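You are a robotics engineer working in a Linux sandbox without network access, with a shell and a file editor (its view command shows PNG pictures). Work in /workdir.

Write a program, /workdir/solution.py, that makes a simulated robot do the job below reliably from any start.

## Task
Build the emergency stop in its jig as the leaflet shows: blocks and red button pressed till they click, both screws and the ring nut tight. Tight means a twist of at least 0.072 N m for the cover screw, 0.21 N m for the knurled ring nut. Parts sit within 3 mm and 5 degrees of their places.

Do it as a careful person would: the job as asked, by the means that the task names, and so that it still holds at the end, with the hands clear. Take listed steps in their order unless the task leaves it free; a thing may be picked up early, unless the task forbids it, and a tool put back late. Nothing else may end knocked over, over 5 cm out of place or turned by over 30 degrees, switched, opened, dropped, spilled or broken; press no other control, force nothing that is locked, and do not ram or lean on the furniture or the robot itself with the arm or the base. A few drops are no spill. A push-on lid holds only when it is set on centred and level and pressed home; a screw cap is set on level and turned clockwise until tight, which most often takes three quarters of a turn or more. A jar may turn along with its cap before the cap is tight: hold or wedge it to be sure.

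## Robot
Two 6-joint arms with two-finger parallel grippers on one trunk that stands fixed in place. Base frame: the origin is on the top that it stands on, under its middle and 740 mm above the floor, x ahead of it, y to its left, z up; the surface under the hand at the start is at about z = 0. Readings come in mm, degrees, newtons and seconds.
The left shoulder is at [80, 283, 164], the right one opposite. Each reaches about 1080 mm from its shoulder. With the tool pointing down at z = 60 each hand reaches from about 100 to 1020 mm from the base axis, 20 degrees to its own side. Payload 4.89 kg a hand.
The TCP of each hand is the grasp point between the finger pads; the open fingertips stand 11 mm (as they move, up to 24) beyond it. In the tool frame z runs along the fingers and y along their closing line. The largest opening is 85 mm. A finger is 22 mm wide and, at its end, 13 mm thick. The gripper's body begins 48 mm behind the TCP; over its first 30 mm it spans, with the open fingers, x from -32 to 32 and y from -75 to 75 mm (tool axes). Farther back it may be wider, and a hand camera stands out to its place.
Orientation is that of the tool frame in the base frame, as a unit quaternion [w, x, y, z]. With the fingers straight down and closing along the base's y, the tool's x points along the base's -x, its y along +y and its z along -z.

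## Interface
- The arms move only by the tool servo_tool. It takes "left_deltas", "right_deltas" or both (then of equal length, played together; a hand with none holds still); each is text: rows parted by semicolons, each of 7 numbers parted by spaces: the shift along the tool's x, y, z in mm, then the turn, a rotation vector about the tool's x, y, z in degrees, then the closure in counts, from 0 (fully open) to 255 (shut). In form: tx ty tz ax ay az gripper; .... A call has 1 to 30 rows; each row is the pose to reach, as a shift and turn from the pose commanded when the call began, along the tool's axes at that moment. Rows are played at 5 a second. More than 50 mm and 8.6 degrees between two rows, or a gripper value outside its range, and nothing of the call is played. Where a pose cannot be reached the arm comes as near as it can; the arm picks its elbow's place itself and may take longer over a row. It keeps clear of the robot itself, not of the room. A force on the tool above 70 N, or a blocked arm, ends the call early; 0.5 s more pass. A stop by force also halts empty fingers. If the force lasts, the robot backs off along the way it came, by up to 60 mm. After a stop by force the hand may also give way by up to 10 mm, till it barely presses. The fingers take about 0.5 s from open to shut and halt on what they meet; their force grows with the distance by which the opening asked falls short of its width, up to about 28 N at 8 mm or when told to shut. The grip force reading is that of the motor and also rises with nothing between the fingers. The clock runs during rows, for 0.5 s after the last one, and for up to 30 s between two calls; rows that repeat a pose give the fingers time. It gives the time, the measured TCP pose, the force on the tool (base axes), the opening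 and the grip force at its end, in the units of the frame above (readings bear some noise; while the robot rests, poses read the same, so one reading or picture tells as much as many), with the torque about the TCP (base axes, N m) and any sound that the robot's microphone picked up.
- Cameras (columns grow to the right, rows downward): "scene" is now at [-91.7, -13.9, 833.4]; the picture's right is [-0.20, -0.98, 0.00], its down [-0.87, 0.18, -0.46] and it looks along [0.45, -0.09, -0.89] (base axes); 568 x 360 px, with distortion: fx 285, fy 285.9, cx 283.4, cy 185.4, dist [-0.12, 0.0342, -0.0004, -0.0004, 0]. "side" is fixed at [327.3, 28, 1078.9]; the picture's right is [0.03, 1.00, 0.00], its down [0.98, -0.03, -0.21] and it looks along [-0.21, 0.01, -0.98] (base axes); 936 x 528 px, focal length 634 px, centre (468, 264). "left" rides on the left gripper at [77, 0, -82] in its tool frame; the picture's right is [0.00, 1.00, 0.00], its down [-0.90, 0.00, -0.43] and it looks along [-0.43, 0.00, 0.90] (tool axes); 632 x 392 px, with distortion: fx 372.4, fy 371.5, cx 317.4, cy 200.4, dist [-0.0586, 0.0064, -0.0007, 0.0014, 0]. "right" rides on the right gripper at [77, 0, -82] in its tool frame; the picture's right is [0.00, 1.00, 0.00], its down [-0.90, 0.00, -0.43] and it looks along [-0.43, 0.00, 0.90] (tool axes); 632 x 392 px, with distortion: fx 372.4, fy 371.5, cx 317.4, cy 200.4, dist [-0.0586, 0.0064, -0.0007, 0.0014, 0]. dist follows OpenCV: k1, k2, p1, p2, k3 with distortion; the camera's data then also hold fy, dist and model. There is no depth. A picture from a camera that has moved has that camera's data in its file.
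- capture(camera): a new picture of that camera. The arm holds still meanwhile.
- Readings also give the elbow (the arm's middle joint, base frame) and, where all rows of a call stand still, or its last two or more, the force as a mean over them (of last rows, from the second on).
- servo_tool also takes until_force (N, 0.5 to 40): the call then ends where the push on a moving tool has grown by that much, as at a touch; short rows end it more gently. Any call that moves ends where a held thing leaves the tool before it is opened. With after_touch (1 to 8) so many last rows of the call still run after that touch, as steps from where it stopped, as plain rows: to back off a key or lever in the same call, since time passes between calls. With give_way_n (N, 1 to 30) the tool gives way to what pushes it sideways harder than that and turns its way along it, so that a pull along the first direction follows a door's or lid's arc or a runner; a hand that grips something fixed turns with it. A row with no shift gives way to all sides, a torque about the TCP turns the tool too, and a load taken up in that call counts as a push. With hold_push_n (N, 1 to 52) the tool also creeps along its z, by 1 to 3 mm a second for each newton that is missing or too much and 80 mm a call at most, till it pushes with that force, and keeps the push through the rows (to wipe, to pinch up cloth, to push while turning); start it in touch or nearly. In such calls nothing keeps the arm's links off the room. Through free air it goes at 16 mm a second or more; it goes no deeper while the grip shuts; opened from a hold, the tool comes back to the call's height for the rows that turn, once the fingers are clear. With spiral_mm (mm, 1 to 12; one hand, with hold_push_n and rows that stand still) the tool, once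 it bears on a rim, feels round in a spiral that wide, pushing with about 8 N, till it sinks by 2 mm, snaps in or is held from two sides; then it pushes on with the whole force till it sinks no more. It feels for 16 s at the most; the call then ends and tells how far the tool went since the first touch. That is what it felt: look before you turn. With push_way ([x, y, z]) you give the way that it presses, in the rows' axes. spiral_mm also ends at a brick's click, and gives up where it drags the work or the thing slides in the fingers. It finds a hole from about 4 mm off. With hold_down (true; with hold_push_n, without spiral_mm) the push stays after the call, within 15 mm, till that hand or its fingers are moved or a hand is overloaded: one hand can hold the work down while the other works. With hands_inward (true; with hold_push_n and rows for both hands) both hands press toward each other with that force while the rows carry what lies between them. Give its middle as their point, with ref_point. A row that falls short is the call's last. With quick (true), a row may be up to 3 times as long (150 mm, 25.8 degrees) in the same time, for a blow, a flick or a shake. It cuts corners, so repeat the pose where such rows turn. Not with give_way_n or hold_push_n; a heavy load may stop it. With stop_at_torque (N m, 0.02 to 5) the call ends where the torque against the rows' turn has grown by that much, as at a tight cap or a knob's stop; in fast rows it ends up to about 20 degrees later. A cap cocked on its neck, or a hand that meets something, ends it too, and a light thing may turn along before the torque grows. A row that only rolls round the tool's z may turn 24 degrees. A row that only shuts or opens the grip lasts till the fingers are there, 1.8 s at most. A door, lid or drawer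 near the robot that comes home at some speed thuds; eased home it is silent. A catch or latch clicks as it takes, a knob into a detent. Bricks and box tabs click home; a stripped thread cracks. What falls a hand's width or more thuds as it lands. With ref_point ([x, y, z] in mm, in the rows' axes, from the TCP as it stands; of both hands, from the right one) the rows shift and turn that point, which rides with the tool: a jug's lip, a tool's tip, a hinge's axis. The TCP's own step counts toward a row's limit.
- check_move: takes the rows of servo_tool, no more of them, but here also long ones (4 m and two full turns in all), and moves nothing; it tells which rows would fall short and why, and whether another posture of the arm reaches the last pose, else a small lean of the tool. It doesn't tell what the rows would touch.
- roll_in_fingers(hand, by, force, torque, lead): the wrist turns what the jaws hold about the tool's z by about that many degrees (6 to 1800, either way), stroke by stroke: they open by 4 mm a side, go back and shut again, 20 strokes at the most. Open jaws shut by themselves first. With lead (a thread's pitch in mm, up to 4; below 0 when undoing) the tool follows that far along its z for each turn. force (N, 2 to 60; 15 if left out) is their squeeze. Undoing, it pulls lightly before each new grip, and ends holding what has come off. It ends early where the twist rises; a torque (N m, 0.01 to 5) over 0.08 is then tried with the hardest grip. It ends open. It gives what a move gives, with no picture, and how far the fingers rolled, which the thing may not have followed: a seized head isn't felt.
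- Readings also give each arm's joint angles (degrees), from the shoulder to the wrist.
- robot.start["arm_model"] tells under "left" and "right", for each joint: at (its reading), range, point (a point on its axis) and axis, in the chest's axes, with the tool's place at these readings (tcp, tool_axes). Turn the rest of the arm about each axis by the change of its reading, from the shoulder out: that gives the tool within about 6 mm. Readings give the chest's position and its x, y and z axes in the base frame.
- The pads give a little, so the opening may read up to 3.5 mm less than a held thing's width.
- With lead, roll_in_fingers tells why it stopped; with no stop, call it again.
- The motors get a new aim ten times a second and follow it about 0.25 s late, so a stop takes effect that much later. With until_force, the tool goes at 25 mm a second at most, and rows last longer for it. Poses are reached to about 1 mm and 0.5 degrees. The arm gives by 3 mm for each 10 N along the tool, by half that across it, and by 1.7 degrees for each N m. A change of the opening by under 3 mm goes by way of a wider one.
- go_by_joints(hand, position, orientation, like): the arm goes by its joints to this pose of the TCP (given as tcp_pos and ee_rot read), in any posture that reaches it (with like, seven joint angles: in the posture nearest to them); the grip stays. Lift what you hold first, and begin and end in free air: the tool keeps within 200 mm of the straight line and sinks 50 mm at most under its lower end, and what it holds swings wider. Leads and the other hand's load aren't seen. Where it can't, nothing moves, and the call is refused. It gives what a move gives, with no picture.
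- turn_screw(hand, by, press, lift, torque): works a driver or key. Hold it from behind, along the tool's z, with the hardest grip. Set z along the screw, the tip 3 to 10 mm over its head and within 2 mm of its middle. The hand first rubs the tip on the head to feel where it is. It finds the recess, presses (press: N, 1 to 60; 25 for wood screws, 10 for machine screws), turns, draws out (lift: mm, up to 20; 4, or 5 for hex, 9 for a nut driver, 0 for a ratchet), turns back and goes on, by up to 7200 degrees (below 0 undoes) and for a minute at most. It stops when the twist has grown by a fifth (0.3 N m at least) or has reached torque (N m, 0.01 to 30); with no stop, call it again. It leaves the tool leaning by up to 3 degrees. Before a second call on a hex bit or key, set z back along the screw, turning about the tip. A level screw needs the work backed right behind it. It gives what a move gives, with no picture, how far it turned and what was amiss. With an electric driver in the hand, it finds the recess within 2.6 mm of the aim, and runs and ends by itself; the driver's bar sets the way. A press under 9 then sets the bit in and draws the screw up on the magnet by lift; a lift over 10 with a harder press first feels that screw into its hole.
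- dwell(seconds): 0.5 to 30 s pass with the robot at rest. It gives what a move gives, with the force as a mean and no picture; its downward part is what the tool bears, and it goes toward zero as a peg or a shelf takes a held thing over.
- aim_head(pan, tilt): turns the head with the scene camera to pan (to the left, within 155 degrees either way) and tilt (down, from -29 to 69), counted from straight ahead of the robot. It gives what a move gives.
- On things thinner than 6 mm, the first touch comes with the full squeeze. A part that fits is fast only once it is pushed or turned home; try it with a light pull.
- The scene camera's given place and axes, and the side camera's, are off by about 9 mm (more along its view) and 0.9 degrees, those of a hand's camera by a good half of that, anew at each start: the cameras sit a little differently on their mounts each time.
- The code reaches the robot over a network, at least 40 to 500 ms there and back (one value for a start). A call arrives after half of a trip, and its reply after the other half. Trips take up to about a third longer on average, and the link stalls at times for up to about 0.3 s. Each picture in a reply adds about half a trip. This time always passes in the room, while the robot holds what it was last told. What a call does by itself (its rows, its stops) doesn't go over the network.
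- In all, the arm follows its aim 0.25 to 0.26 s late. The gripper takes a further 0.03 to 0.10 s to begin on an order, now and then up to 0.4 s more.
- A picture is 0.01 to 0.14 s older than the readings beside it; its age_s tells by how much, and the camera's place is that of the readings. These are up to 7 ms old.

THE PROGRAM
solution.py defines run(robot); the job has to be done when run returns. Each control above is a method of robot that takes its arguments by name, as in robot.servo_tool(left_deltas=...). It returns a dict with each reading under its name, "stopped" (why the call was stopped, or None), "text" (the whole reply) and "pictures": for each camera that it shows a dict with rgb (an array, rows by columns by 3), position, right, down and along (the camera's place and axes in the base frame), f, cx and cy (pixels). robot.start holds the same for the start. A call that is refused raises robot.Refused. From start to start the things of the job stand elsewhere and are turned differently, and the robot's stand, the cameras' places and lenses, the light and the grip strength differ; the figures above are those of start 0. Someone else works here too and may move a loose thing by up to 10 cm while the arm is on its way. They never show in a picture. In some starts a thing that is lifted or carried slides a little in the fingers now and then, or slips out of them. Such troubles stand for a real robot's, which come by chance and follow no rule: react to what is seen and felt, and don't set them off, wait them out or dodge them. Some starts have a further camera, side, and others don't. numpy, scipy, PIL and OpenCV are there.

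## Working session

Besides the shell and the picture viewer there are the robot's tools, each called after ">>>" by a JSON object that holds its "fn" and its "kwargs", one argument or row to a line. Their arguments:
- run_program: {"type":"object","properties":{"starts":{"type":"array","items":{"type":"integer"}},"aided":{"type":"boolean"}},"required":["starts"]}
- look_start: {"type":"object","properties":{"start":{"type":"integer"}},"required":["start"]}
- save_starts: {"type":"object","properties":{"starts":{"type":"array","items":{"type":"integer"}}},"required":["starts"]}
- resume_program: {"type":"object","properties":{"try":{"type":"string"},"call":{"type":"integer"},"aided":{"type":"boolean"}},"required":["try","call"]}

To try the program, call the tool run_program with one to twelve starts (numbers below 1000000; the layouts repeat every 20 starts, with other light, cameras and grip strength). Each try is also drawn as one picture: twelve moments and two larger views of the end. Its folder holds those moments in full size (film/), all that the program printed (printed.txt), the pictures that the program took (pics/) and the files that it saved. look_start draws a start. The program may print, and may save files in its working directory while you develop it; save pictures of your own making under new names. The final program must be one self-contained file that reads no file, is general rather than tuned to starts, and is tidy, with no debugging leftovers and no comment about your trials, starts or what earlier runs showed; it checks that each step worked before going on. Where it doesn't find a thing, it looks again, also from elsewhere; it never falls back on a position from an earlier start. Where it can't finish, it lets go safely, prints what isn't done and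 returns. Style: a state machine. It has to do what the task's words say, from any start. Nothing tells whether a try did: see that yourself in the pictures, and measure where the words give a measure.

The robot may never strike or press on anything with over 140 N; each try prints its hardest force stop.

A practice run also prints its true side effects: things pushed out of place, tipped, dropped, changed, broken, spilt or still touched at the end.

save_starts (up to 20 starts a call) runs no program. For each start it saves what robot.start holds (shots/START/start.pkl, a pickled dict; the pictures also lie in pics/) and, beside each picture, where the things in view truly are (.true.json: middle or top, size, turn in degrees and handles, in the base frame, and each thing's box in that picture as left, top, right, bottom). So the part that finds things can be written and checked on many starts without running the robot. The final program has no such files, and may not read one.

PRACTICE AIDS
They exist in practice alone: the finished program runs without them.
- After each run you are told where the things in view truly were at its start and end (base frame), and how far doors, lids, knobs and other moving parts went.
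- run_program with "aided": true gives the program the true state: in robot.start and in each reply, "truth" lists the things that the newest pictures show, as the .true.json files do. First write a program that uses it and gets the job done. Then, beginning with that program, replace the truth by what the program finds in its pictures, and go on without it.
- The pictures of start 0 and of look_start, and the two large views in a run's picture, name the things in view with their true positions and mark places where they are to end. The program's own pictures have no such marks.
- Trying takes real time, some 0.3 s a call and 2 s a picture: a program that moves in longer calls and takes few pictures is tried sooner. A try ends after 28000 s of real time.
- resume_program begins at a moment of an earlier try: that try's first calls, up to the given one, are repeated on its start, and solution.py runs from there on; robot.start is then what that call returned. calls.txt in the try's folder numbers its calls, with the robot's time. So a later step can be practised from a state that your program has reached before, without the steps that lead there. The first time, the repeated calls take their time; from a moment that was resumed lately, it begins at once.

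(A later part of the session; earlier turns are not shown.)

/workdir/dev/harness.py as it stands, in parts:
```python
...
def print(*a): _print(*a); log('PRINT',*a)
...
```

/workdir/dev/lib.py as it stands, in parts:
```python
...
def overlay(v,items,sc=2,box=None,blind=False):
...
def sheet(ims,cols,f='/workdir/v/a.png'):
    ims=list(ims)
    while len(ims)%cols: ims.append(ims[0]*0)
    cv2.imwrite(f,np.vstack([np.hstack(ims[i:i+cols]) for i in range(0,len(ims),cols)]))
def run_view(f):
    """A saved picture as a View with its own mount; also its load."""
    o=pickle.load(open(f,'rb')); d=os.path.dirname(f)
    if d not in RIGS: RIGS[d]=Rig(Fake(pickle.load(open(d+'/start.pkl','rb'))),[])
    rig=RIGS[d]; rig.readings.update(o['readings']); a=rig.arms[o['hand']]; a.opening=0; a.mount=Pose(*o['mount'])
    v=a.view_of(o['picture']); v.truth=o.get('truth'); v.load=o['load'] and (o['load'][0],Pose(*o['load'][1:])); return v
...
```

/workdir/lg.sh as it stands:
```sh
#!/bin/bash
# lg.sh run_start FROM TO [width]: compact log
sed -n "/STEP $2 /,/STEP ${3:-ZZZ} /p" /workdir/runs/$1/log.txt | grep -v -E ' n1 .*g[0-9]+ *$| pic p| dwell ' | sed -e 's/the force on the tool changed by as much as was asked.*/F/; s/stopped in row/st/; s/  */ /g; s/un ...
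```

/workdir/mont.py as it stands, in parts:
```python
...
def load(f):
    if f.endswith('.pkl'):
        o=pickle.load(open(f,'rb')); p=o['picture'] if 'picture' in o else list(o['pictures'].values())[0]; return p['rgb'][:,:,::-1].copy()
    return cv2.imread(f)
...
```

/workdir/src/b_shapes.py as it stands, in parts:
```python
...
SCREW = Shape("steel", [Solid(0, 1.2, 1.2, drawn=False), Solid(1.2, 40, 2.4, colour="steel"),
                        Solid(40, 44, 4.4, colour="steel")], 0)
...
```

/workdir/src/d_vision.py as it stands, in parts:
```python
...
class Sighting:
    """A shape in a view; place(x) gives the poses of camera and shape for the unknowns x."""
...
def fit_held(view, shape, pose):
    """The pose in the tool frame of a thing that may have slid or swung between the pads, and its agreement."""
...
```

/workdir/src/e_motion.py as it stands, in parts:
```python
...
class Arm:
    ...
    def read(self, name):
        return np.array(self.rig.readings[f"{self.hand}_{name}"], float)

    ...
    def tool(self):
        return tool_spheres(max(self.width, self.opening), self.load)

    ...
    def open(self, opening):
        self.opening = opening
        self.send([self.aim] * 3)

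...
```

```bash
cd /workdir && cat dev/t_held.py dev/lib.py; grep -E 'pic p|held .* screw' runs/039_start8/log.txt | grep -B1 'held .* screw' | head -20; for s in 14 16; do echo == $s; grep -E 'STEP|PRINT|held .* screw |TAP .* screw' runs/039_start$s/log.txt | cut -c1-200 | sed -n '/FIRST_SCREW/,$p' | head -24; done
```

```text
exec(open('/workdir/dev/lib.py').read())
import re
key=sys.argv[1]; pats=sys.argv[2:]
KEY={'screwdriver':'driver','screw':'cover screw','contact':'contact block','terminal':'terminal block','cover':'switch cover','legend':'legend','nut':'nut','button':'button'}
for d in sorted(sum([glob.glob('/workdir/runs/'+p) for p in pats],[])):
    last=None
    for f in sorted(glob.glob(d+'/p*.pkl')):
        o=pickle.load(open(f,'rb'))
        if not o['load']: last=None; continue
        name=o['load'][0]
        if key not in name.split(): continue
        v=run_view(f); shape=DRIVER if key=='screwdriver' else PARTS[name][0]
        prior=last[1] if last and last[0]==(name,o['hand']) else v.load[1]
        t0=time.time(); pose,a=fit_held(v,shape,prior); last=((name,o['hand']),pose)
        m=shape.middle-(3.5*UP if shape is DRIVER else 0)
        T=[t for t in o['truth'] or [] if KEY[key] in t['name']]
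        if not T: continue
        w=(v.tool@pose).apply(m); t=min(T,key=lambda t:norm(t['centre']-w))
        print(f[-20:-4],o['hand'][0],'at',pose.p.round(1),'err(tool)',(v.tool.R.T@(w-t['centre'])).round(1),'prior err',(v.tool.R.T@((v.tool@prior).apply(m)-t['centre'])).round(1),f'a{a:.2f} {time.time()-t0:.1f}s')
import glob,os,json,pickle,time,sys
for f in sorted(glob.glob('/workdir/src/*.py'))+['/workdir/dev/truth.py']: exec(compile(open(f).read(),f,'exec'))
np.set_printoptions(precision=2,suppress=True,linewidth=170)
class Fake:
    """Kinematic stand-in for the robot."""
    class Refused(Exception): pass
    def __init__(s,start):
        s.start=start; s.now=dict(start); s.n=0; s.rows=0
    def servo_tool(s,**kw):
        s.n+=1
        for h in SIDE:
            if h+'_deltas' in kw:
                rows=np.array([r.split() for r in kw[h+'_deltas'].split(';')],float); s.rows+=len(rows)
                P=[Pose(vec(0,0,0),np.eye(3))]+[Pose(r[:3],turn(r[3:6])) for r in rows]
                for a,b in zip(P,P[1:]): assert norm(a.p-b.p)<50 and a.angle_to(b)<8.6,(norm(a.p-b.p),a.angle_to(b))
                q=Pose(np.array(s.now[h+'_tcp_pos']),Rotation.from_quat(np.roll(s.now[h+'_ee_rot'],-1)).as_matrix())@P[-1]
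                s.now[h+'_tcp_pos']=list(q.p); s.now[h+'_ee_rot']=list(np.roll(Rotation.from_matrix(q.R).as_quat(),1)); s.now[h+'_width']=85-rows[-1,6]/3
        s.now['stopped']=None; s.now['text']=''
        return dict(s.now)
def start_truth(s):
    T=[]
    for f in glob.glob(f'/workdir/shots/{s}/pics/*.true.json'): T+=json.load(open(f))['things']
    return T
def tyaw(q): return round(bearing((turn(-swing(-UP,q.R[:,2]))@q.R@DOWNWARD)[:,0]))
def rundir(s): return glob.glob(f'/workdir/runs/03[012]_start{s}')[0]
DRV={2:(57,198,78),3:(256,-220,-103),8:(31,228,77),11:(99,131,89),15:(265,-199,-99),16:(81,238,72),17:(23,206,63)}
LEAF={2:(-196,-12,90),8:(-177,-96,90),16:(-174,49,86),17:(-189,82,94)}
def load_rig(s):
    st=pickle.load(open(rundir(s)+'/start.pkl','rb')); T=start_truth(s)
    if s in DRV: T.append(dict(name='driver',centre=[*DRV[s][:2],15],yaw=DRV[s][2]))
    if s in LEAF: T.append(dict(name='leaflet',centre=[*LEAF[s][:2],133],yaw=LEAF[s][2]))
    rig=Rig(Fake(st),true_things(T)); rig.floor=0; rig.dir=rundir(s)
    f=f'/workdir/dev/mount{s}.pkl'
    rig.good={h:Pose(*v) for h,v in pickle.load(open(f,'rb')).items()} if os.path.exists(f) else None
    return rig
def load_view(rig,name):
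    o=pickle.load(open(name if '/' in name else f'{rig.dir}/{name}.pkl','rb')); rig.readings.update(o['readings']); a=rig.arms[o['hand']]; a.opening=0
    v=a.view_of(o['picture']); v.truth=o.get('truth'); return v
def overlay(v,items,sc=2,box=None,blind=False):
    im=v.rgb[:,:,::-1].astype(np.uint8).copy()
    if blind: cv2.drawContours(im,cv2.findContours(v.blind,cv2.RETR_LIST,cv2.CHAIN_APPROX_NONE)[0],-1,(0,255,255),1)
    im=cv2.resize(im,None,fx=sc,fy=sc,interpolation=cv2.INTER_CUBIC); U=[]
    for shape,pose in items:
        uv=v.project(pose.apply(shape.edges(pose.inv().apply(v.pose.p))[0])); U.append(uv)
        for q in uv: cv2.circle(im,tuple(np.round(((np.clip(q,-999,999)+.5)*sc-.5)*8).astype(int)),8,(255,0,255),-1,cv2.LINE_AA,3)
    if box:
        c=np.clip(((U[0].min(0)+U[0].max(0))/2*sc).astype(int),0,(v.size*sc).astype(int)); im=cv2.copyMakeBorder(im,box,box,box,box,0); im=im[c[1]+box//2:c[1]+box//2+box,c[0]+box//2:c[0]+box//2+box]
    return im
def sheet(ims,cols,f='/workdir/v/a.png'):
    ims=list(ims)
    while len(ims)%cols: ims.append(ims[0]*0)
    cv2.imwrite(f,np.vstack([np.hstack(ims[i:i+cols]) for i in range(0,len(ims),cols)]))
def run_view(f):
    """A saved picture as a View with its own mount; also its load."""
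    o=pickle.load(open(f,'rb')); d=os.path.dirname(f)
    if d not in RIGS: RIGS[d]=Rig(Fake(pickle.load(open(d+'/start.pkl','rb'))),[])
    rig=RIGS[d]; rig.readings.update(o['readings']); a=rig.arms[o['hand']]; a.opening=0; a.mount=Pose(*o['mount'])
    v=a.view_of(o['picture']); v.truth=o.get('truth'); v.load=o['load'] and (o['load'][0],Pose(*o['load'][1:])); return v
RIGS={}
  #121 pic p030 left
 held first screw d[4.1 0.2 0.4] rot[ 1.  12.6 -0. ] a0.73 at[ 8.8 -0.2 55.4] tilt 12.6 TRUE [171.  -1. 100.] y120.0 t0 err [-4.3  1.5 -0.5]
  #149 pic p031 left
 held first screw d[-6.5  0.1 -3.8] rot[ -0.1 -16.4  -0. ] a0.66 at[-4.  -0.  52.1] tilt 16.5 TRUE [173.  -3. 101.] y120.0 t13 err [ 2.2 -0.1  3.6]
  #177 pic p032 left
 held first screw d[-0.   0.1 -0. ] rot[ 0.1 -0.  -0. ] a0.61 at[-4.  -0.  52.1] tilt 0.3 TRUE [168.  -2.  97.] y120.0 t4 err [ 2.8 -0.7  3.6]
  #205 pic p033 left
 held first screw d[-0.   0.1  0. ] rot[-0.1  0.1 -0. ] a0.61 at[-4.   0.1 52.1] tilt 0.3 TRUE [168.  -2.  97.] y120.0 t5 err [ 3.1 -0.4  3.3]
  #234 pic p034 left
 held first screw d[-0.1  0.1 -0.6] rot[-1.   1.2  0. ] a0.71 at[-3.7  0.5 51.6] tilt 1.6 TRUE [212. 148.  71.] y-90.0 t5 err [-2.1  1.8  2.4]
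== 14
STEP FIRST_SCREW call 112 t304 real 612
 held first screw d[-2.  -0.1 -0.8] rot[ 0.1 -6.3 -0. ] a0.75 at[-4.1 -0.1 53.8] tilt 6.2 TRUE [131. 101.  99.] y-29.0 t0 err [1.9 0.4 1.5]
 TAP first screw False from [ 0.1  1.2 43.1] to [ 0.4  1.5 41.2] tool[-0.4  1.5 -0. ]
 TAP first screw False from [ 0.3  1.2 43. ] to [ 0.2  1.2 41. ] tool[-0.2  1.2 -0. ]
 TAP first screw False from [ 0.1  0.3 43.1] to [ 0.4  0.3 41.1] tool[-0.4  0.3 -0. ]
 TAP first screw False from [ 1.5  1.9 43.4] to [ 1.5  2.2 41. ] tool[-1.5  2.2 -0.2]
 TAP first screw False from [-0.2  1.2 43. ] to [ 0.4  0.7 41.1] tool[-0.4  0.7 -0. ]
 TAP first screw False from [ 1.3  0.1 43. ] to [ 1.3 -0.  40.9] tool[-1.3  0.  -0.1]
 TAP first screw False from [-0.1  2.8 42.7] to [ 0.2  2.8 40.9] tool[-0.2  2.8 -0. ]
 TAP first screw False from [ 0.1 -0.5 42.9] to [ 0.2 -0.2 41.1] tool[-0.2 -0.2 -0. ]
 held first screw d[-0. -0.  0.] rot[0.1 0.  0. ] a0.65 at[-4.1 -0.2 53.8] tilt 0.2 TRUE [128. 101.  99.] y-29.0 t6 err [ 1.8 -0.4  0.9]
 TAP first screw False from [ 0.1  0.7 42.9] to [ 1.3  0.9 40.8] tool[-1.3  0.9 -0.1]
 TAP first screw False from [-0.5  1.  42.8] to [-1.4  1.  40.9] tool[1.4 0.9 0.2]
 TAP first screw False from [ 1.1  0.2 43. ] to [ 1.3  0.4 41. ] tool[-1.3  0.4 -0.1]
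 TAP first screw False from [ 1.4  1.7 42.7] to [ 1.4  2.2 40.8] tool[-1.4  2.2 -0.1]
 TAP first screw False from [-0.4  1.1 42.7] to [ 0.2  0.3 41.2] tool[-0.2  0.3 -0. ]
 TAP first screw False from [ 1.5  0.  43.5] to [ 1.7  0.2 40.7] tool[-1.7  0.2 -0.2]
 TAP first screw False from [-0.7  1.6 42.9] to [-0.   2.1 41.2] tool[-0.   2.1  0. ]
 TAP first screw False from [ 0.4  0.  43. ] to [ 0.6 -0.1 41. ] tool[-0.6 -0.1 -0.1]
 held first screw d[-0.2 -0.   0. ] rot[ 0.2 -0.4  0. ] a0.69 at[-4.4 -0.3 53.8] tilt 0.1 TRUE [128. 100.  99.] y-30.0 t7 err [1.7 0.2 1.2]
 TAP first screw False from [ 0.3  1.  42.4] to [ 0.6  1.2 40.7] tool[-0.6  1.2 -0.1]
 TAP first screw False from [-0.5  1.6 43.3] to [-0.4  1.8 40.9] tool[0.4 1.8 0.1]
 TAP first screw False from [ 1.1 -0.4 42.7] to [ 1.2 -0.1 40.8] tool[-1.2 -0.1 -0.1]
 TAP first screw False from [ 1.3  1.7 42.8] to [ 1.4  1.8 40.8] tool[-1.4  1.8 -0.1]
== 16
STEP FIRST_SCREW call 123 t346 real 596
 held first screw d[-0.2  0.4  0.1] rot[-0.7 -0.9 -0. ] a0.79 at[-0.7  0.6 55.1] tilt 1.2 TRUE [219.  49.  99.] y120.0 t1 err [-0.3  0.1  0.2]
 TAP first screw True from [ 0.1 -0.6 43. ] to [-0.4  0.7  9.2] tool[-0.8  0.  -0. ]
STEP RUN_FIRST_SCREW call 143 t400 real 664
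STEP SECOND_SCREW call 174 t565 real 891
 held second screw d[ 4.6  0.3 -0.8] rot[-0.7 14.2  0. ] a0.77 at[ 9.8  0.6 53.7] tilt 14.2 TRUE [218. -49. 101.] y121.0 t0 err [3.9 2.7 0.9]
 TAP second screw False from [ 0.1  0.5 42.7] to [ 0.8 -0.  38.9] tool[ 0.5  0.6 -0.1]
 TAP second screw False from [ 1.   0.5 43.1] to [ 0.8 -0.1 39.1] tool[ 0.4  0.6 -0.1]
 TAP second screw False from [-0.9 -1.  42.9] to [-2.  -0.5 38.9] tool[-1.7 -1.   0.5]
 TAP second screw False from [-0.7  1.4 42.5] to [ 0.2  1.1 39. ] tool[ 0.9 -0.6 -0.2]
 TAP second screw False from [-1.9  0.5 43.6] to [-2.3 -0.3 39. ] tool[-1.8 -1.4  0.5]
 TAP second screw False from [ 1.5 -1.2 43. ] to [ 1.7 -1.9 39.1] tool[-0.1  2.5  0. ]
 TAP second screw False from [-1.6  1.1 43.1] to [-0.5  1.1 38.9] tool[ 0.4 -1.1 -0.1]
 TAP second screw False from [-1.9 -0.7 42.7] to [-0.9 -0.4 38.9] tool[-0.9 -0.3  0.2]
 held second screw d[-0.  -0.3  0. ] rot[ 0.5 -0.2 -0. ] a0.64 at[ 9.7  0.1 53.8] tilt 0.7 TRUE [214. -52. 101.] y120.0 t15 err [ 3.8  3.2 -1.2]
 TAP second screw False from [-0.1 -1.7 43.1] to [ 0.  -0.7 39. ] tool[-0.5  0.5  0.1]
 TAP second screw False from [-1.4 -1.1 43.6] to [-1.2 -1.  39.1] tool[-1.5 -0.1  0.4]
 TAP second screw False from [ 0.5 -1.  42.1] to [ 0.6 -0.7 39. ] tool[-0.1  1.   0. ]
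 TAP second screw False from [-0.6 -0.6 43.4] to [ 0.2 -0.4 39. ] tool[-0.1  0.4  0. ]
 TAP second screw False from [-1.9 -0.3 43.2] to [-1.6 -1.7 38.9] tool[-2.3  0.1  0.6]
 TAP second screw False from [ 2.  -1.9 43.7] to [ 1.1 -2.9 13.8] tool[-1.3  2.9  0.3]
 TAP second screw False from [-0.8  0.7 43.1] to [-1.   0.8 12.8] tool[-0.1 -1.2  0. ]
 TAP second screw True from [-0.4 -3.2 43. ] to [ 0.1 -2.1 11.8] tool[-1.4  1.5  0.3]
STEP RUN_SECOND_SCREW call 240 t689 real 1052
```

```bash
cd /workdir && grep -B1 -E 'held .* screw ' runs/039_start1[46]/log.txt | grep pic | head; sed -n '/^SCREW/,/^[A-Z]* =/p' src/b_shapes.py; cat > dev/t_screw.py <<'E'
exec(open('/workdir/dev/lib.py').read())
ims=[]
for f in sys.argv[1:]:
    v=run_view(f'/workdir/runs/{f}.pkl'); prior=v.load[1]
    pose,a=fit_held(v,SCREW,prior)
    s=Sighting(v,SCREW,lambda x:(v.arm.mount,prior)); 
    print(f,prior.p,pose.p,a)
    ims+= [overlay(v,[(SCREW,v.tool@prior)],4,420)]
    ims+= [overlay(v,[(SCREW,v.tool@pose)],4,420)]
sheet(ims,4)
E
export OMP_NUM_THREADS=1 OPENBLAS_NUM_THREADS=1; python3 dev/t_held.py screw '03[89]_*' | cut -c1-150
```

```text
runs/039_start14/log.txt-  #120 pic p030 right
runs/039_start14/log.txt-  #148 pic p031 right
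runs/039_start14/log.txt-  #176 pic p032 right
runs/039_start14/log.txt-  #204 pic p033 right
runs/039_start14/log.txt-  #233 pic p034 right
runs/039_start16/log.txt-  #136 pic p034 left
runs/039_start16/log.txt-  #182 pic p036 left
runs/039_start16/log.txt-  #210 pic p037 left
SCREW = Shape("steel", [Solid(0, 1.2, 1.2, drawn=False), Solid(1.2, 40, 2.4, colour="steel"),
                        Solid(40, 44, 4.4, colour="steel")], 0)
RING = Shape("yellow", [Solid(0, 4, 27, colour="yellow"), mark(4, 11.5, colour="hole")], 0)
/038_start0/p029 l at [ 0.4  0.2 55.3] err(tool) [-0.5 -0.3 -0.2] prior err [-0.8 -0.4 -0.2] a0.71 0.0s
/038_start0/p031 l at [ 0.7  0.1 55.7] err(tool) [ 0.  -0.3  0.4] prior err [-0.2 -0.3  0.2] a0.83 0.0s
/038_start1/p029 l at [-0.5 -0.7 54.5] err(tool) [-0.2 -1.  -0.2] prior err [-0.1 -0.4  0. ] a0.76 0.0s
/038_start1/p031 l at [-0.7  0.5 54.9] err(tool) [ 0.  -0.3 -0.2] prior err [ 0.4 -0.3 -0.1] a0.85 0.0s
/038_start4/p029 l at [-0.8 -0.3 55.3] err(tool) [-0.2 -0.7  0.8] prior err [ 0.  -0.5  0.5] a0.74 0.0s
/038_start4/p031 l at [-0.5 -0.6 55.1] err(tool) [-0.2 -0.4 -0.2] prior err [ 0.4 -0.1 -0.3] a0.80 0.0s
/038_start6/p031 l at [-5.7 -0.6 56.9] err(tool) [-1.7 -0.1  1.2] prior err [ 0.8 -0.  -1.4] a0.75 0.3s
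/038_start6/p032 l at [-5.7 -0.9 56.9] err(tool) [-1.6 -0.3  1.9] prior err [-1.6 -0.2  1.9] a0.71 0.0s
/038_start6/p033 l at [-5.4 -1.2 56.8] err(tool) [-1.3 -0.1  1.8] prior err [-1.5  0.2  2. ] a0.74 0.0s
/038_start6/p035 l at [ 0.1  0.3 54.6] err(tool) [-0.7  0.1 -0.5] prior err [-1.  -0.2 -0.6] a0.76 0.0s
039_start10/p029 r at [-0.9 -1.  55.1] err(tool) [ 0.5 -0.4 -0.3] prior err [ 0.6  0.1 -0.3] a0.82 0.0s
039_start10/p031 l at [-0.8 -1.  54.6] err(tool) [-0.1 -0.4 -0.5] prior err [-0.   0.1 -0.5] a0.81 0.0s
039_start12/p029 r at [-1.  -0.4 54.5] err(tool) [ 0.2 -0.  -0.1] prior err [0.6 0.  0.2] a0.77 0.0s
039_start12/p031 l at [ 2.3  0.2 55.8] err(tool) [ 1.6 -0.3  0.6] prior err [ 0.8 -0.3 -0.5] a0.62 0.7s
039_start13/p034 r at [ 0.9  0.3 54.9] err(tool) [ 1.4 -0.4  0. ] prior err [ 1.1 -0.6  0.3] a0.69 0.0s
039_start13/p036 l at [ 0.1  0.2 55.3] err(tool) [-0.2 -0.6 -0.4] prior err [-0.2 -0.5 -0.5] a0.78 0.0s
039_start14/p030 r at [-4.1 -0.1 53.8] err(tool) [-1.9  0.4 -1.5] prior err [ 0.2  0.4 -0.7] a0.75 0.2s
039_start14/p031 r at [-4.1 -0.2 53.8] err(tool) [-1.7 -0.4 -1.1] prior err [-1.7 -0.4 -1.2] a0.65 0.1s
039_start14/p032 r at [-4.4 -0.3 53.8] err(tool) [-1.5  0.3 -1.4] prior err [-1.4  0.3 -1.4] a0.69 0.1s
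039_start14/p033 r at [-6.2 -0.5 52.9] err(tool) [-3.  -0.6 -1.3] prior err [-2.2 -0.4 -0.6] a0.77 0.1s
039_start14/p034 r at [-10.5  -0.3  54.4] err(tool) [-4.7 -0.  -0.1] prior err [-2.8 -0.1 -2.1] a0.67 0.7s
039_start15/p029 r at [-0.3 -0.4 55.8] err(tool) [-0.  -0.1  0.5] prior err [ 0.2 -0.1  0.3] a0.73 0.0s
039_start15/p031 l at [-0.7  0.  55.2] err(tool) [-0.3 -0.4  0.4] prior err [ 0.2 -0.4  0.4] a0.79 0.0s
039_start16/p034 l at [-0.7  0.6 55.1] err(tool) [-0.3  0.1 -0.2] prior err [-0.  -0.2 -0.3] a0.79 0.0s
039_start16/p036 l at [ 9.8  0.6 53.7] err(tool) [ 4.7  0.9 -0.9] prior err [ 0.1  0.6 -0.1] a0.77 0.5s
039_start16/p037 l at [ 9.7  0.1 53.8] err(tool) [ 5.1  0.4 -0.1] prior err [ 5.1  0.7 -0.1] a0.64 0.7s
039_start17/p037 l at [ 2.7 -0.4 59.1] err(tool) [ 1.9 -0.2  4.3] prior err [ 0.6  0.  -0. ] a0.74 0.2s
039_start17/p039 l at [-0.  -0.1 55.1] err(tool) [ 0.6 -0.3  0. ] prior err [ 0.8 -0.3  0.1] a0.68 0.6s
/039_start5/p029 r at [-0.4 -0.8 54.9] err(tool) [ 0.7 -0.  -0.3] prior err [ 0.9  0.3 -0.2] a0.79 0.0s
/039_start5/p031 l at [-0.9 -0.6 55.5] err(tool) [ 0.  -0.2 -0.1] prior err [ 0.5  0.1 -0.1] a0.70 0.1s
/039_start7/p029 l at [-0.2 -0.7 55.5] err(tool) [0. 0. 0.] prior err [ 0.3  0.3 -0.1] a0.78 0.0s
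/039_start7/p031 l at [ 2.5  0.6 53.9] err(tool) [ 1.8  0.2 -0.7] prior err [ 0.5 -0.1  0. ] a0.77 0.1s
/039_start7/p032 l at [-0.9  0.3 53.7] err(tool) [-0.2  0.  -1.7] prior err [ 1.4  0.1 -1.5] a0.65 0.7s
/039_start8/p030 l at [ 8.8 -0.2 55.4] err(tool) [4.5 0.3 0.5] prior err [0.4 0.1 0.1] a0.73 0.5s
/039_start8/p031 l at [-4.  -0.  52.1] err(tool) [-2.9  0.5 -3. ] prior err [3.6 0.4 0.8] a0.66 1.0s
/039_start8/p032 l at [-4.  -0.  52.1] err(tool) [-2.7  0.1 -3.8] prior err [-2.6  0.1 -3.8] a0.61 0.5s
/039_start8/p033 l at [-4.   0.1 52.1] err(tool) [-2.9  0.5 -3.5] prior err [-2.9  0.5 -3.5] a0.61 0.5s
/039_start8/p034 l at [-3.7  0.5 51.6] err(tool) [-2.6  0.2 -2.6] prior err [-2.4  0.1 -2. ] a0.71 0.0s
/039_start9/p030 l at [ 0.  -0.6 55.1] err(tool) [ 0.2  0.3 -0.1] prior err [ 0.3  0.6 -0.3] a0.75 0.0s
/039_start9/p032 l at [ 0.7 -0.4 55.3] err(tool) [ 0.5 -0.3  0.6] prior err [ 0.1 -0.2  0.1] a0.64 0.8s
```

```bash
cd /workdir && export OMP_NUM_THREADS=1 OPENBLAS_NUM_THREADS=1; python3 dev/t_screw.py 039_start8/p030 039_start14/p030 039_start16/p036 039_start17/p037
```

```text
039_start8/p030 [-0.05 -0.   55.5 ] [ 8.82 -0.19 55.37] 0.7292045950889587
039_start14/p030 [ 0.39  0.   54.7 ] [-4.06 -0.13 53.81] 0.7480280995368958
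039_start16/p036 [-0.24  0.   55.2 ] [ 9.77  0.58 53.72] 0.7663381695747375
039_start17/p037 [-0.31 -0.   54.8 ] [ 2.73 -0.42 59.06] 0.7396003007888794
```

View /workdir/v/a.png

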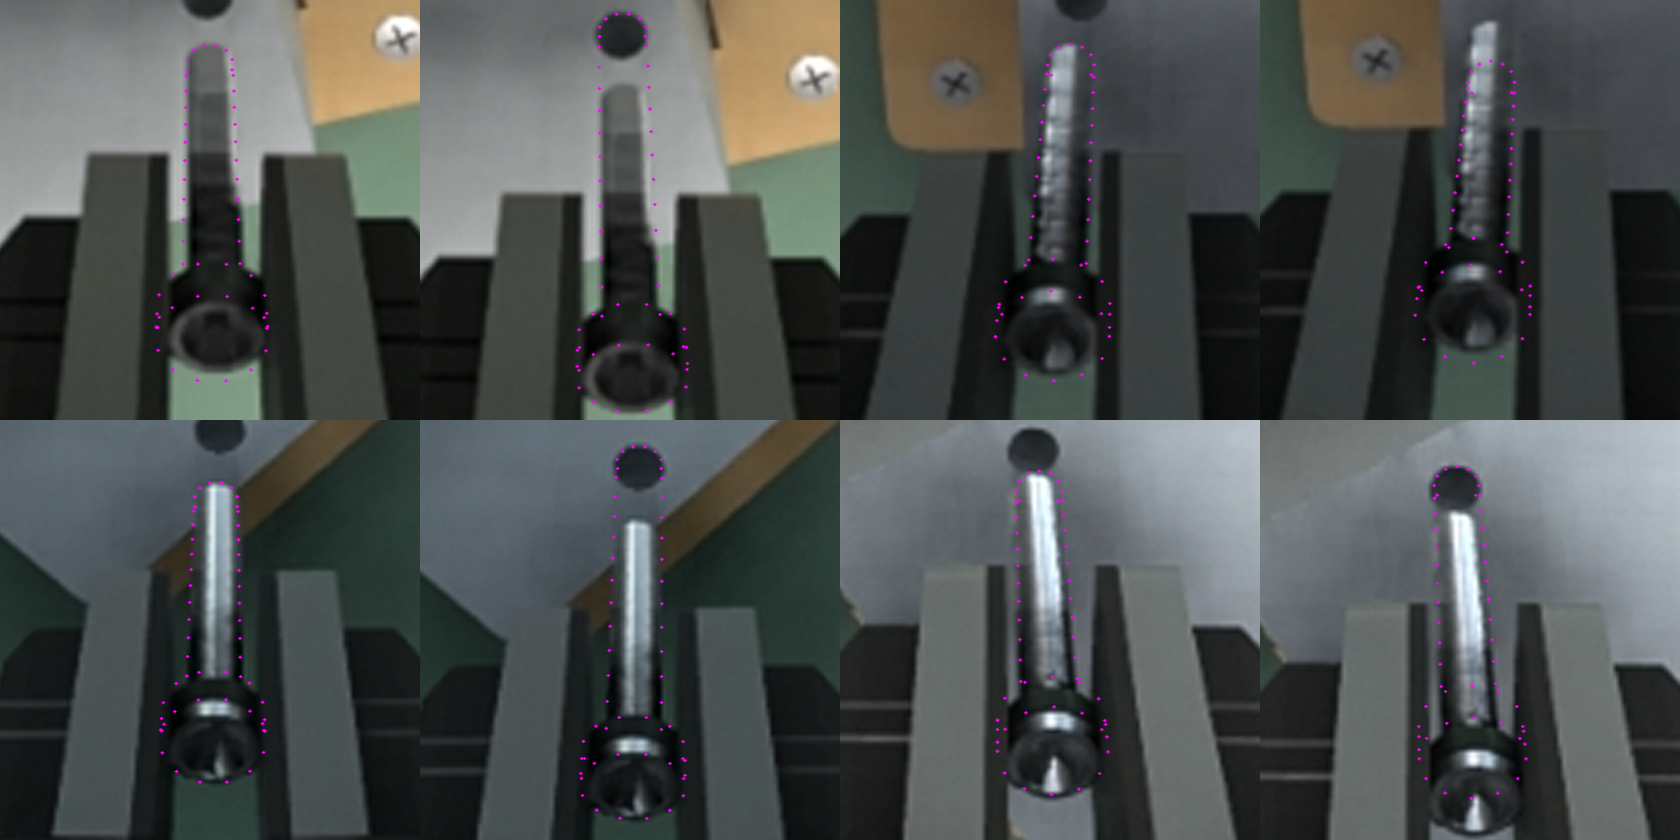

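```bash
cd /workdir && ./lg.sh 039_start11 SECOND_CONTACT COVER 200 | head -70; ./lg.sh 039_start16 RUN_SECOND_SCREW ZZ 230 | head -14; ./lg.sh 039_start16 SECOND_SCREW RUN_SECOND_SCREW 200 | tail -12
```

```text
STEP SECOND_CONTACT call 59 t187 real 393
 grip second contact block left y-57 l0 w32 o50.0 c8 end [ 220.1 -109. 60. ] y90 l0
 #60 t194 l n21 [ 83.7 -194.3 123.7] y-57 l0.3 F[-0.5 -0.7 0.5] w49.9 g0 
 confirm second contact block [ 82.8 -195.2 21. ] y31.4 t0 TRUE [ 83. -195. 21.] y-59.0 t0 err [-0.2 -0.2 0. ]
 #62 t202 l n19 [ 82.2 -194.6 48.2] y-58 l0.3 F[ 0.6 -0.5 0.4] w49.9 g0 {'uf': 4} 
 #67 t208 l n3 [ 82.9 -196. 49.1] y-58 l0.3 F[-0.7 -0.9 0. ] w32.1 g31 
 #68 t210 l n5 [ 82.6 -194.8 94.1] y-58 l0.3 F[ 1.1 -0.3 0.5] w32.1 g31 
 #69 t215 l n21 [ 220.4 -107.1 109.1] y90 l0.2 F[ 0.5 0.5 -0.6] w32.1 g31 
 held second contact block d[-1.4 -0.2 -0.8] rot[0.3 0. 0.5] a0.76 at[-0.7 -0.3 48.1] tilt 0.1 TRUE [ 220. -107. 81.] y89.0 t0 err [0.5 0.6 1. ]
 case [-0.16, 0.0, 0.0] 0.06
 #72 t220 l n11 [ 219.9 -110.5 67.5] y90 l0.2 F[ 0.2 -0.7 0. ] w32.1 g30 {'uf': 3.0} 
 #75 t226 l n12 [ 220.6 -110.3 59. ] y90 l0.5 F[-0.3 -0.2 1.3] w32.1 g31 {'uf': 12} heard: snap | st 11 (left hand): F
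 TAP second contact block True from [-0.2 -0.7 9.5] to [ 0.4 -0.4 0.9] tool[ 0.4 -0.4 -0. ]
 #76 t227 l n3 [ 220.6 -110.3 59. ] y90 l0.5 F[-0.6 0.7 0.3] w40.5 g0 
 #77 t228 l n2 [ 219.2 -111.3 109.8] y90 l0.3 F[ 0. 1. -0.1] w40.5 g0 
 height 0.1 a0.72
STEP TERMINAL call 78 t228 real 444
 grip terminal block left y-72 l28 w12 o30.0 c119 end [192.6 -42.5 334.6] y-60 l76
 #79 t245 l n26 [ 73.3 -151.5 111.5] y-72 l27.7 F[-0.1 0.7 0.1] w30.2 g0 
 confirm terminal block [ 57.2 -111.5 20. ] y107.4 t180 TRUE [ 58. -111. 20.] y-163.0 t0 err [-0.8 -0.5 0. ]
 #81 t251 l n19 [ 59.3 -119.3 45.4] y-72 l28.0 F[ 0.3 -0.3 -0.5] w30.2 g0 {'uf': 4} 
 #82 t253 l n3 [ 59.3 -119.3 45.5] y-72 l28.0 F[-0.1 0.2 -0.4] w11.6 g31 
 #83 t255 l n5 [ 61.2 -120. 90.1] y-72 l28.0 F[-0.9 -0.2 -0.1] w11.6 g31 
 #84 t260 l n17 [193.8 -44.9 334.8] y-60 l75.7 F[ 0.3 0. -0.8] w11.6 g31 
 held terminal block d[-0.9 0. 0.9] rot[-0. -0.5 -0.5] a0.76 at[ 3.8 -0. 9.5] tilt 75.8 TRUE [207. -68. 333.] y-150.0 t104 err [ 0.6 -0.9 0.7]
 #86 t266 r n20 [ 123.7 -168.1 365.7] y-8 l0.3 F[1. 0.3 0.3] w55.9 g0 
 #87 t273 r n30 [ 262.7 -163.9 359.2] y-151 l75.7 F[-0.3 0.3 -0.1] w55.9 g0 
 #88 t278 r n22 [220.4 -92.4 340.7] y-150 l75.8 F[ 0.4 -0.4 0.9] w55.9 g0 {'uf': 4} 
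 #90 t281 r n3 [221.9 -91.9 340.3] y-151 l75.7 F[ 0.6 0.1 -0.6] w37.8 g30 
 #91 t283 l n3 [193.7 -44.8 334.8] y-60 l75.7 F[ 0.8 -0.1 0.1] w30.0 g0 
 #92 t285 l n4 [151.5 27.3 356.8] y-60 l75.8 F[ 0.5 -0.1 -0.1] w30.0 g0 
 #93 t286 r n3 [221.9 -91.8 340.4] y-150 l75.7 F[ 0.4 -0.8 0.1] w37.8 g31 
 #94 t291 l n15 [106.1 135.8 427.7] y-54 l0.1 F[ 0.1 -0.2 0.3] w30.0 g0 
 #95 t298 r n27 [221.2 -77.9 185.9] y12 l24.6 F[0.7 0. 1. ] w37.8 g30 
 #96 t302 r n15 [220.2 -69.3 109.8] y90 l0.1 F[-0.3 -0.3 0. ] w37.8 g30 
 held terminal block d[-1.2 -0.2 1.2] rot[ 0.5 -1.7 -0.3] a0.50 at[-2. -0.4 49.8] tilt 1.8 TRUE [220. -69. 81.] y91.0 t180 err [ 0.4 1.2 -1. ]
 case [0.13, -0.22, 0.0] -0.02
 #99 t307 r n11 [219.7 -69.9 69.6] y90 l1.7 F[-0.6 -0.6 0.3] w37.8 g31 {'uf': 3.0} 
 #102 t312 r n12 [220.3 -69.2 59.3] y90 l1.7 F[-0.5 -1.1 2.2] w37.8 g31 {'uf': 12} st 11 (right hand): F
 #103 t315 r n8 [220.5 -68.8 59.1] y90 l1.7 F[-0.6 -0.2 3.4] w37.8 g31 {'uf': 24} st 8 (right hand): F
 TAP terminal block False from [-0.4 -0.3 9.9] to [ 0.3 0.7 -0.8] tool[-0.7 -0.3 -0. ]
 #104 t316 r n2 [220.8 -68.9 68.5] y90 l1.7 F[-1. -0.7 -0.3] w37.8 g30 
 #106 t320 r n11 [219.7 -69.2 59.2] y90 l1.4 F[0.9 3. 1.3] w37.8 g30 {'uf': 12} st 11 (right hand): F
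 #107 t323 r n8 [219.9 -68.8 59.1] y90 l1.4 F[ 0.3 -1.5 4.1] w37.8 g31 {'uf': 24} st 8 (right hand): F
 TAP terminal block False from [-0.7 -0.3 8.2] to [ 0. 1. -0.8] tool[-1. -0. -0.]
 #108 t324 r n2 [219.8 -68.6 68. ] y90 l1.5 F[0.2 0.7 0.3] w37.8 g30 
 #110 t328 r n12 [220.8 -70.3 64.9] y90 l1.7 F[0.2 0.5 0.7] w37.8 g30 {'uf': 12} st 8 (right hand): F
 TAP terminal block False from [-0.3 -1.1 8.3] to [ 0.6 -0.8 5. ] tool[ 0.8 -0.6 0. ]
 #113 t333 r n12 [221.1 -69. 59.3] y90 l1.7 F[-1. 0.7 2.4] w37.8 g30 {'uf': 12} st 12 (right hand): F
 #114 t336 r n8 [221.2 -68.7 59.2] y90 l1.7 F[0.1 0. 4. ] w37.8 g30 {'uf': 24} st 7 (right hand): F
 TAP terminal block False from [0.9 1.2 9.6] to [ 1. 0.8 -0.7] tool[-0.8 -1. -0. ]
 #115 t337 r n2 [220.8 -69.5 69.5] y90 l1.7 F[-1.2 0.1 -0.3] w37.8 g30 
 #117 t340 r n12 [220.1 -69.5 64.5] y90 l1.6 F[-0.1 0.2 0.1] w37.8 g30 {'uf': 12} st 7 (right hand): F
 TAP terminal block False from [-1.1 -0.8 8.6] to [-0.1 0.1 4.6] tool[-0.1 0.1 -0. ]
 #120 t345 r n12 [220.6 -70.1 64.9] y90 l1.6 F[0.3 0.9 1.7] w37.8 g30 {'uf': 12} st 8 (right hand): F
 TAP terminal block False from [ 1.3 -0.5 9.7] to [ 0.4 -0.5 5. ] tool[ 0.5 -0.4 0. ]
 #123 t350 r n11 [220.8 -68.3 59.2] y89 l1.7 F[ 0.7 -0.7 2.5] w37.8 g31 {'uf': 12} st 11 (right hand): F
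 #124 t352 r n8 [220.8 -68.2 59.1] y89 l1.7 F[-0.2 0.2 3.4] w37.8 g30 {'uf': 24} st 8 (right hand): F
 TAP terminal block False from [0.8 1.1 8.2] to [ 0.6 1.3 -0.8] tool[-1.3 -0.6 -0. ]
 #125 t354 r n2 [220.9 -68.9 69.8] y89 l1.7 F[ 0.2 -1.1 0.1] w37.8 g31 
 #127 t357 r n12 [220. -71.1 64.7] y90 l1.7 F[-0.4 -0.1 1.4] w37.8 g31 {'uf': 12} st 7 (right hand): F
 TAP terminal block False from [-0.1 -1.3 9.4] to [-0.2 -1.6 4.8] tool[1.6 0.2 0. ]
 #128 t360 r n8 [220.4 -71.7 112. ] y90 l1.8 F[-0.2 -0.4 -0.2] w37.8 g30 
 held terminal block d[-0.2 0. 0.5] rot[-0.2 1.1 -0.1] a0.48 at[-1.8 -0.3 50.3] tilt 1.2 TRUE [220. -72. 83.] y90.0 t178 err [ 0.3 1. -1.3]
 case [-0.15, -0.43, 0.0] -0.17
 #131 t365 r n11 [220.7 -70.5 70.2] y89 l0.5 F[-0.2 -1. 0. ] w37.8 g30 {'uf': 3.0} 
 #134 t370 r n12 [219.8 -70.1 59. ] y89 l0.5 F[ 0.2 -0.4 1.9] w37.8 g30 {'uf': 12} st 11 (right hand): F
 #135 t373 r n8 [220.3 -69.7 58.8] y89 l0.5 F[-0.3 0.5 3.8] w37.8 g31 {'uf': 24} st 7 (right hand): F
 TAP terminal block False from [ 0.2 -0. 8.8] to [ 0.2 0.7 -1.5] tool[-0.7 -0.2 -0. ]
 #136 t374 r n2 [219.1 -69.7 70.3] y89 l0.5 F[-0.1 1.2 0. ] w37.8 g31 
STEP RUN_SECOND_SCREW call 240 t689 real 1052
 #241 t691 l n4 [219.6 -48.3 135.4] y-135 l0.3 F[-0.9 0.7 0.3] w18.5 g0 
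 #242 t694 l n11 [221.4 -48.9 93.3] y-135 l0.3 F[0. 0.1 0.6] w18.5 g0 {'uf': 4} 
 #245 t699 roll_ l n1 [219.6 -48.7 89.7] y-135 l0.3 F[-0.6 0. -0.5] w0.2 g34  rolled: 0.0 | strokes: 0 | stopped: the jaws are shut, and hold nothing
 #246 t701 l n3 [219.6 -48.7 89.7] y-135 l0.3 F[-0.8 0.8 0. ] w18.7 g0 
 #247 t703 roll_ l n1 [219.6 -48.7 89.7] y-135 l0.3 F[-0.3 0.5 -0.2] w0.0 g34  rolled: 0.0 | strokes: 0 | stopped: the jaws are shut, and hold nothing
 #248 t705 l n3 [219.6 -48.7 89.7] y-135 l0.3 F[-0.1 -0.3 0.2] w18.7 g0 
 #249 t706 l n3 [219.5 -50.3 145.4] y-135 l0.3 F[-0.4 -0.3 0.6] w18.7 g0 
PRINT Trouble with running the second screw down: the second screw is not in its seat
STEP SECOND_SCREW call 249 t706 real 1065
 #250 t710 l n10 [110.1 134. 431.1] y-132 l0.0 F[-0.6 -0.4 0.5] w18.7 g0 
 #251 t714 r n13 [220. -53.9 113.5] y60 l0.3 F[-1. 0.2 -0.7] w85.3 g0 
 finds second screw []
 spot second screw False
 finds second screw []
 spot second screw False
 #604 t1692 l n27 [219.2 605.9 622.6] y101 l0.1 F[-0.1 -0.4 0.1] w85.1 g0 
 #605 t1694 l n4 [205.1 673.3 649.8] y116 l0.2 F[-0.4 -0.1 -0.2] w85.1 g0 
 #606 t1701 r n24 [-13.5 271. 205.5] y74 l13.1 F[-0.1 0.2 0.6] w85.3 g0 
 #607 t1702 r n4 [-35.5 313.4 163. ] y60 l15.0 F[ 0.2 0.3 -0.3] w85.3 g0 
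 finds second screw []
 spot second screw False
PRINT Trouble with setting in the second screw: the second screw is nowhere to be seen
 #609 t1705 r n4 [-34.6 315.1 247.2] y60 l15.0 F[0.1 0.5 0.1] w85.3 g0 
PRINT Not done: setting in the second screw, running the second screw down, tightening the first screw, tightening the second screw, putting the screwdriver back, the legend ring, setting on the ring 
END call 609 t1705 real 2000
```

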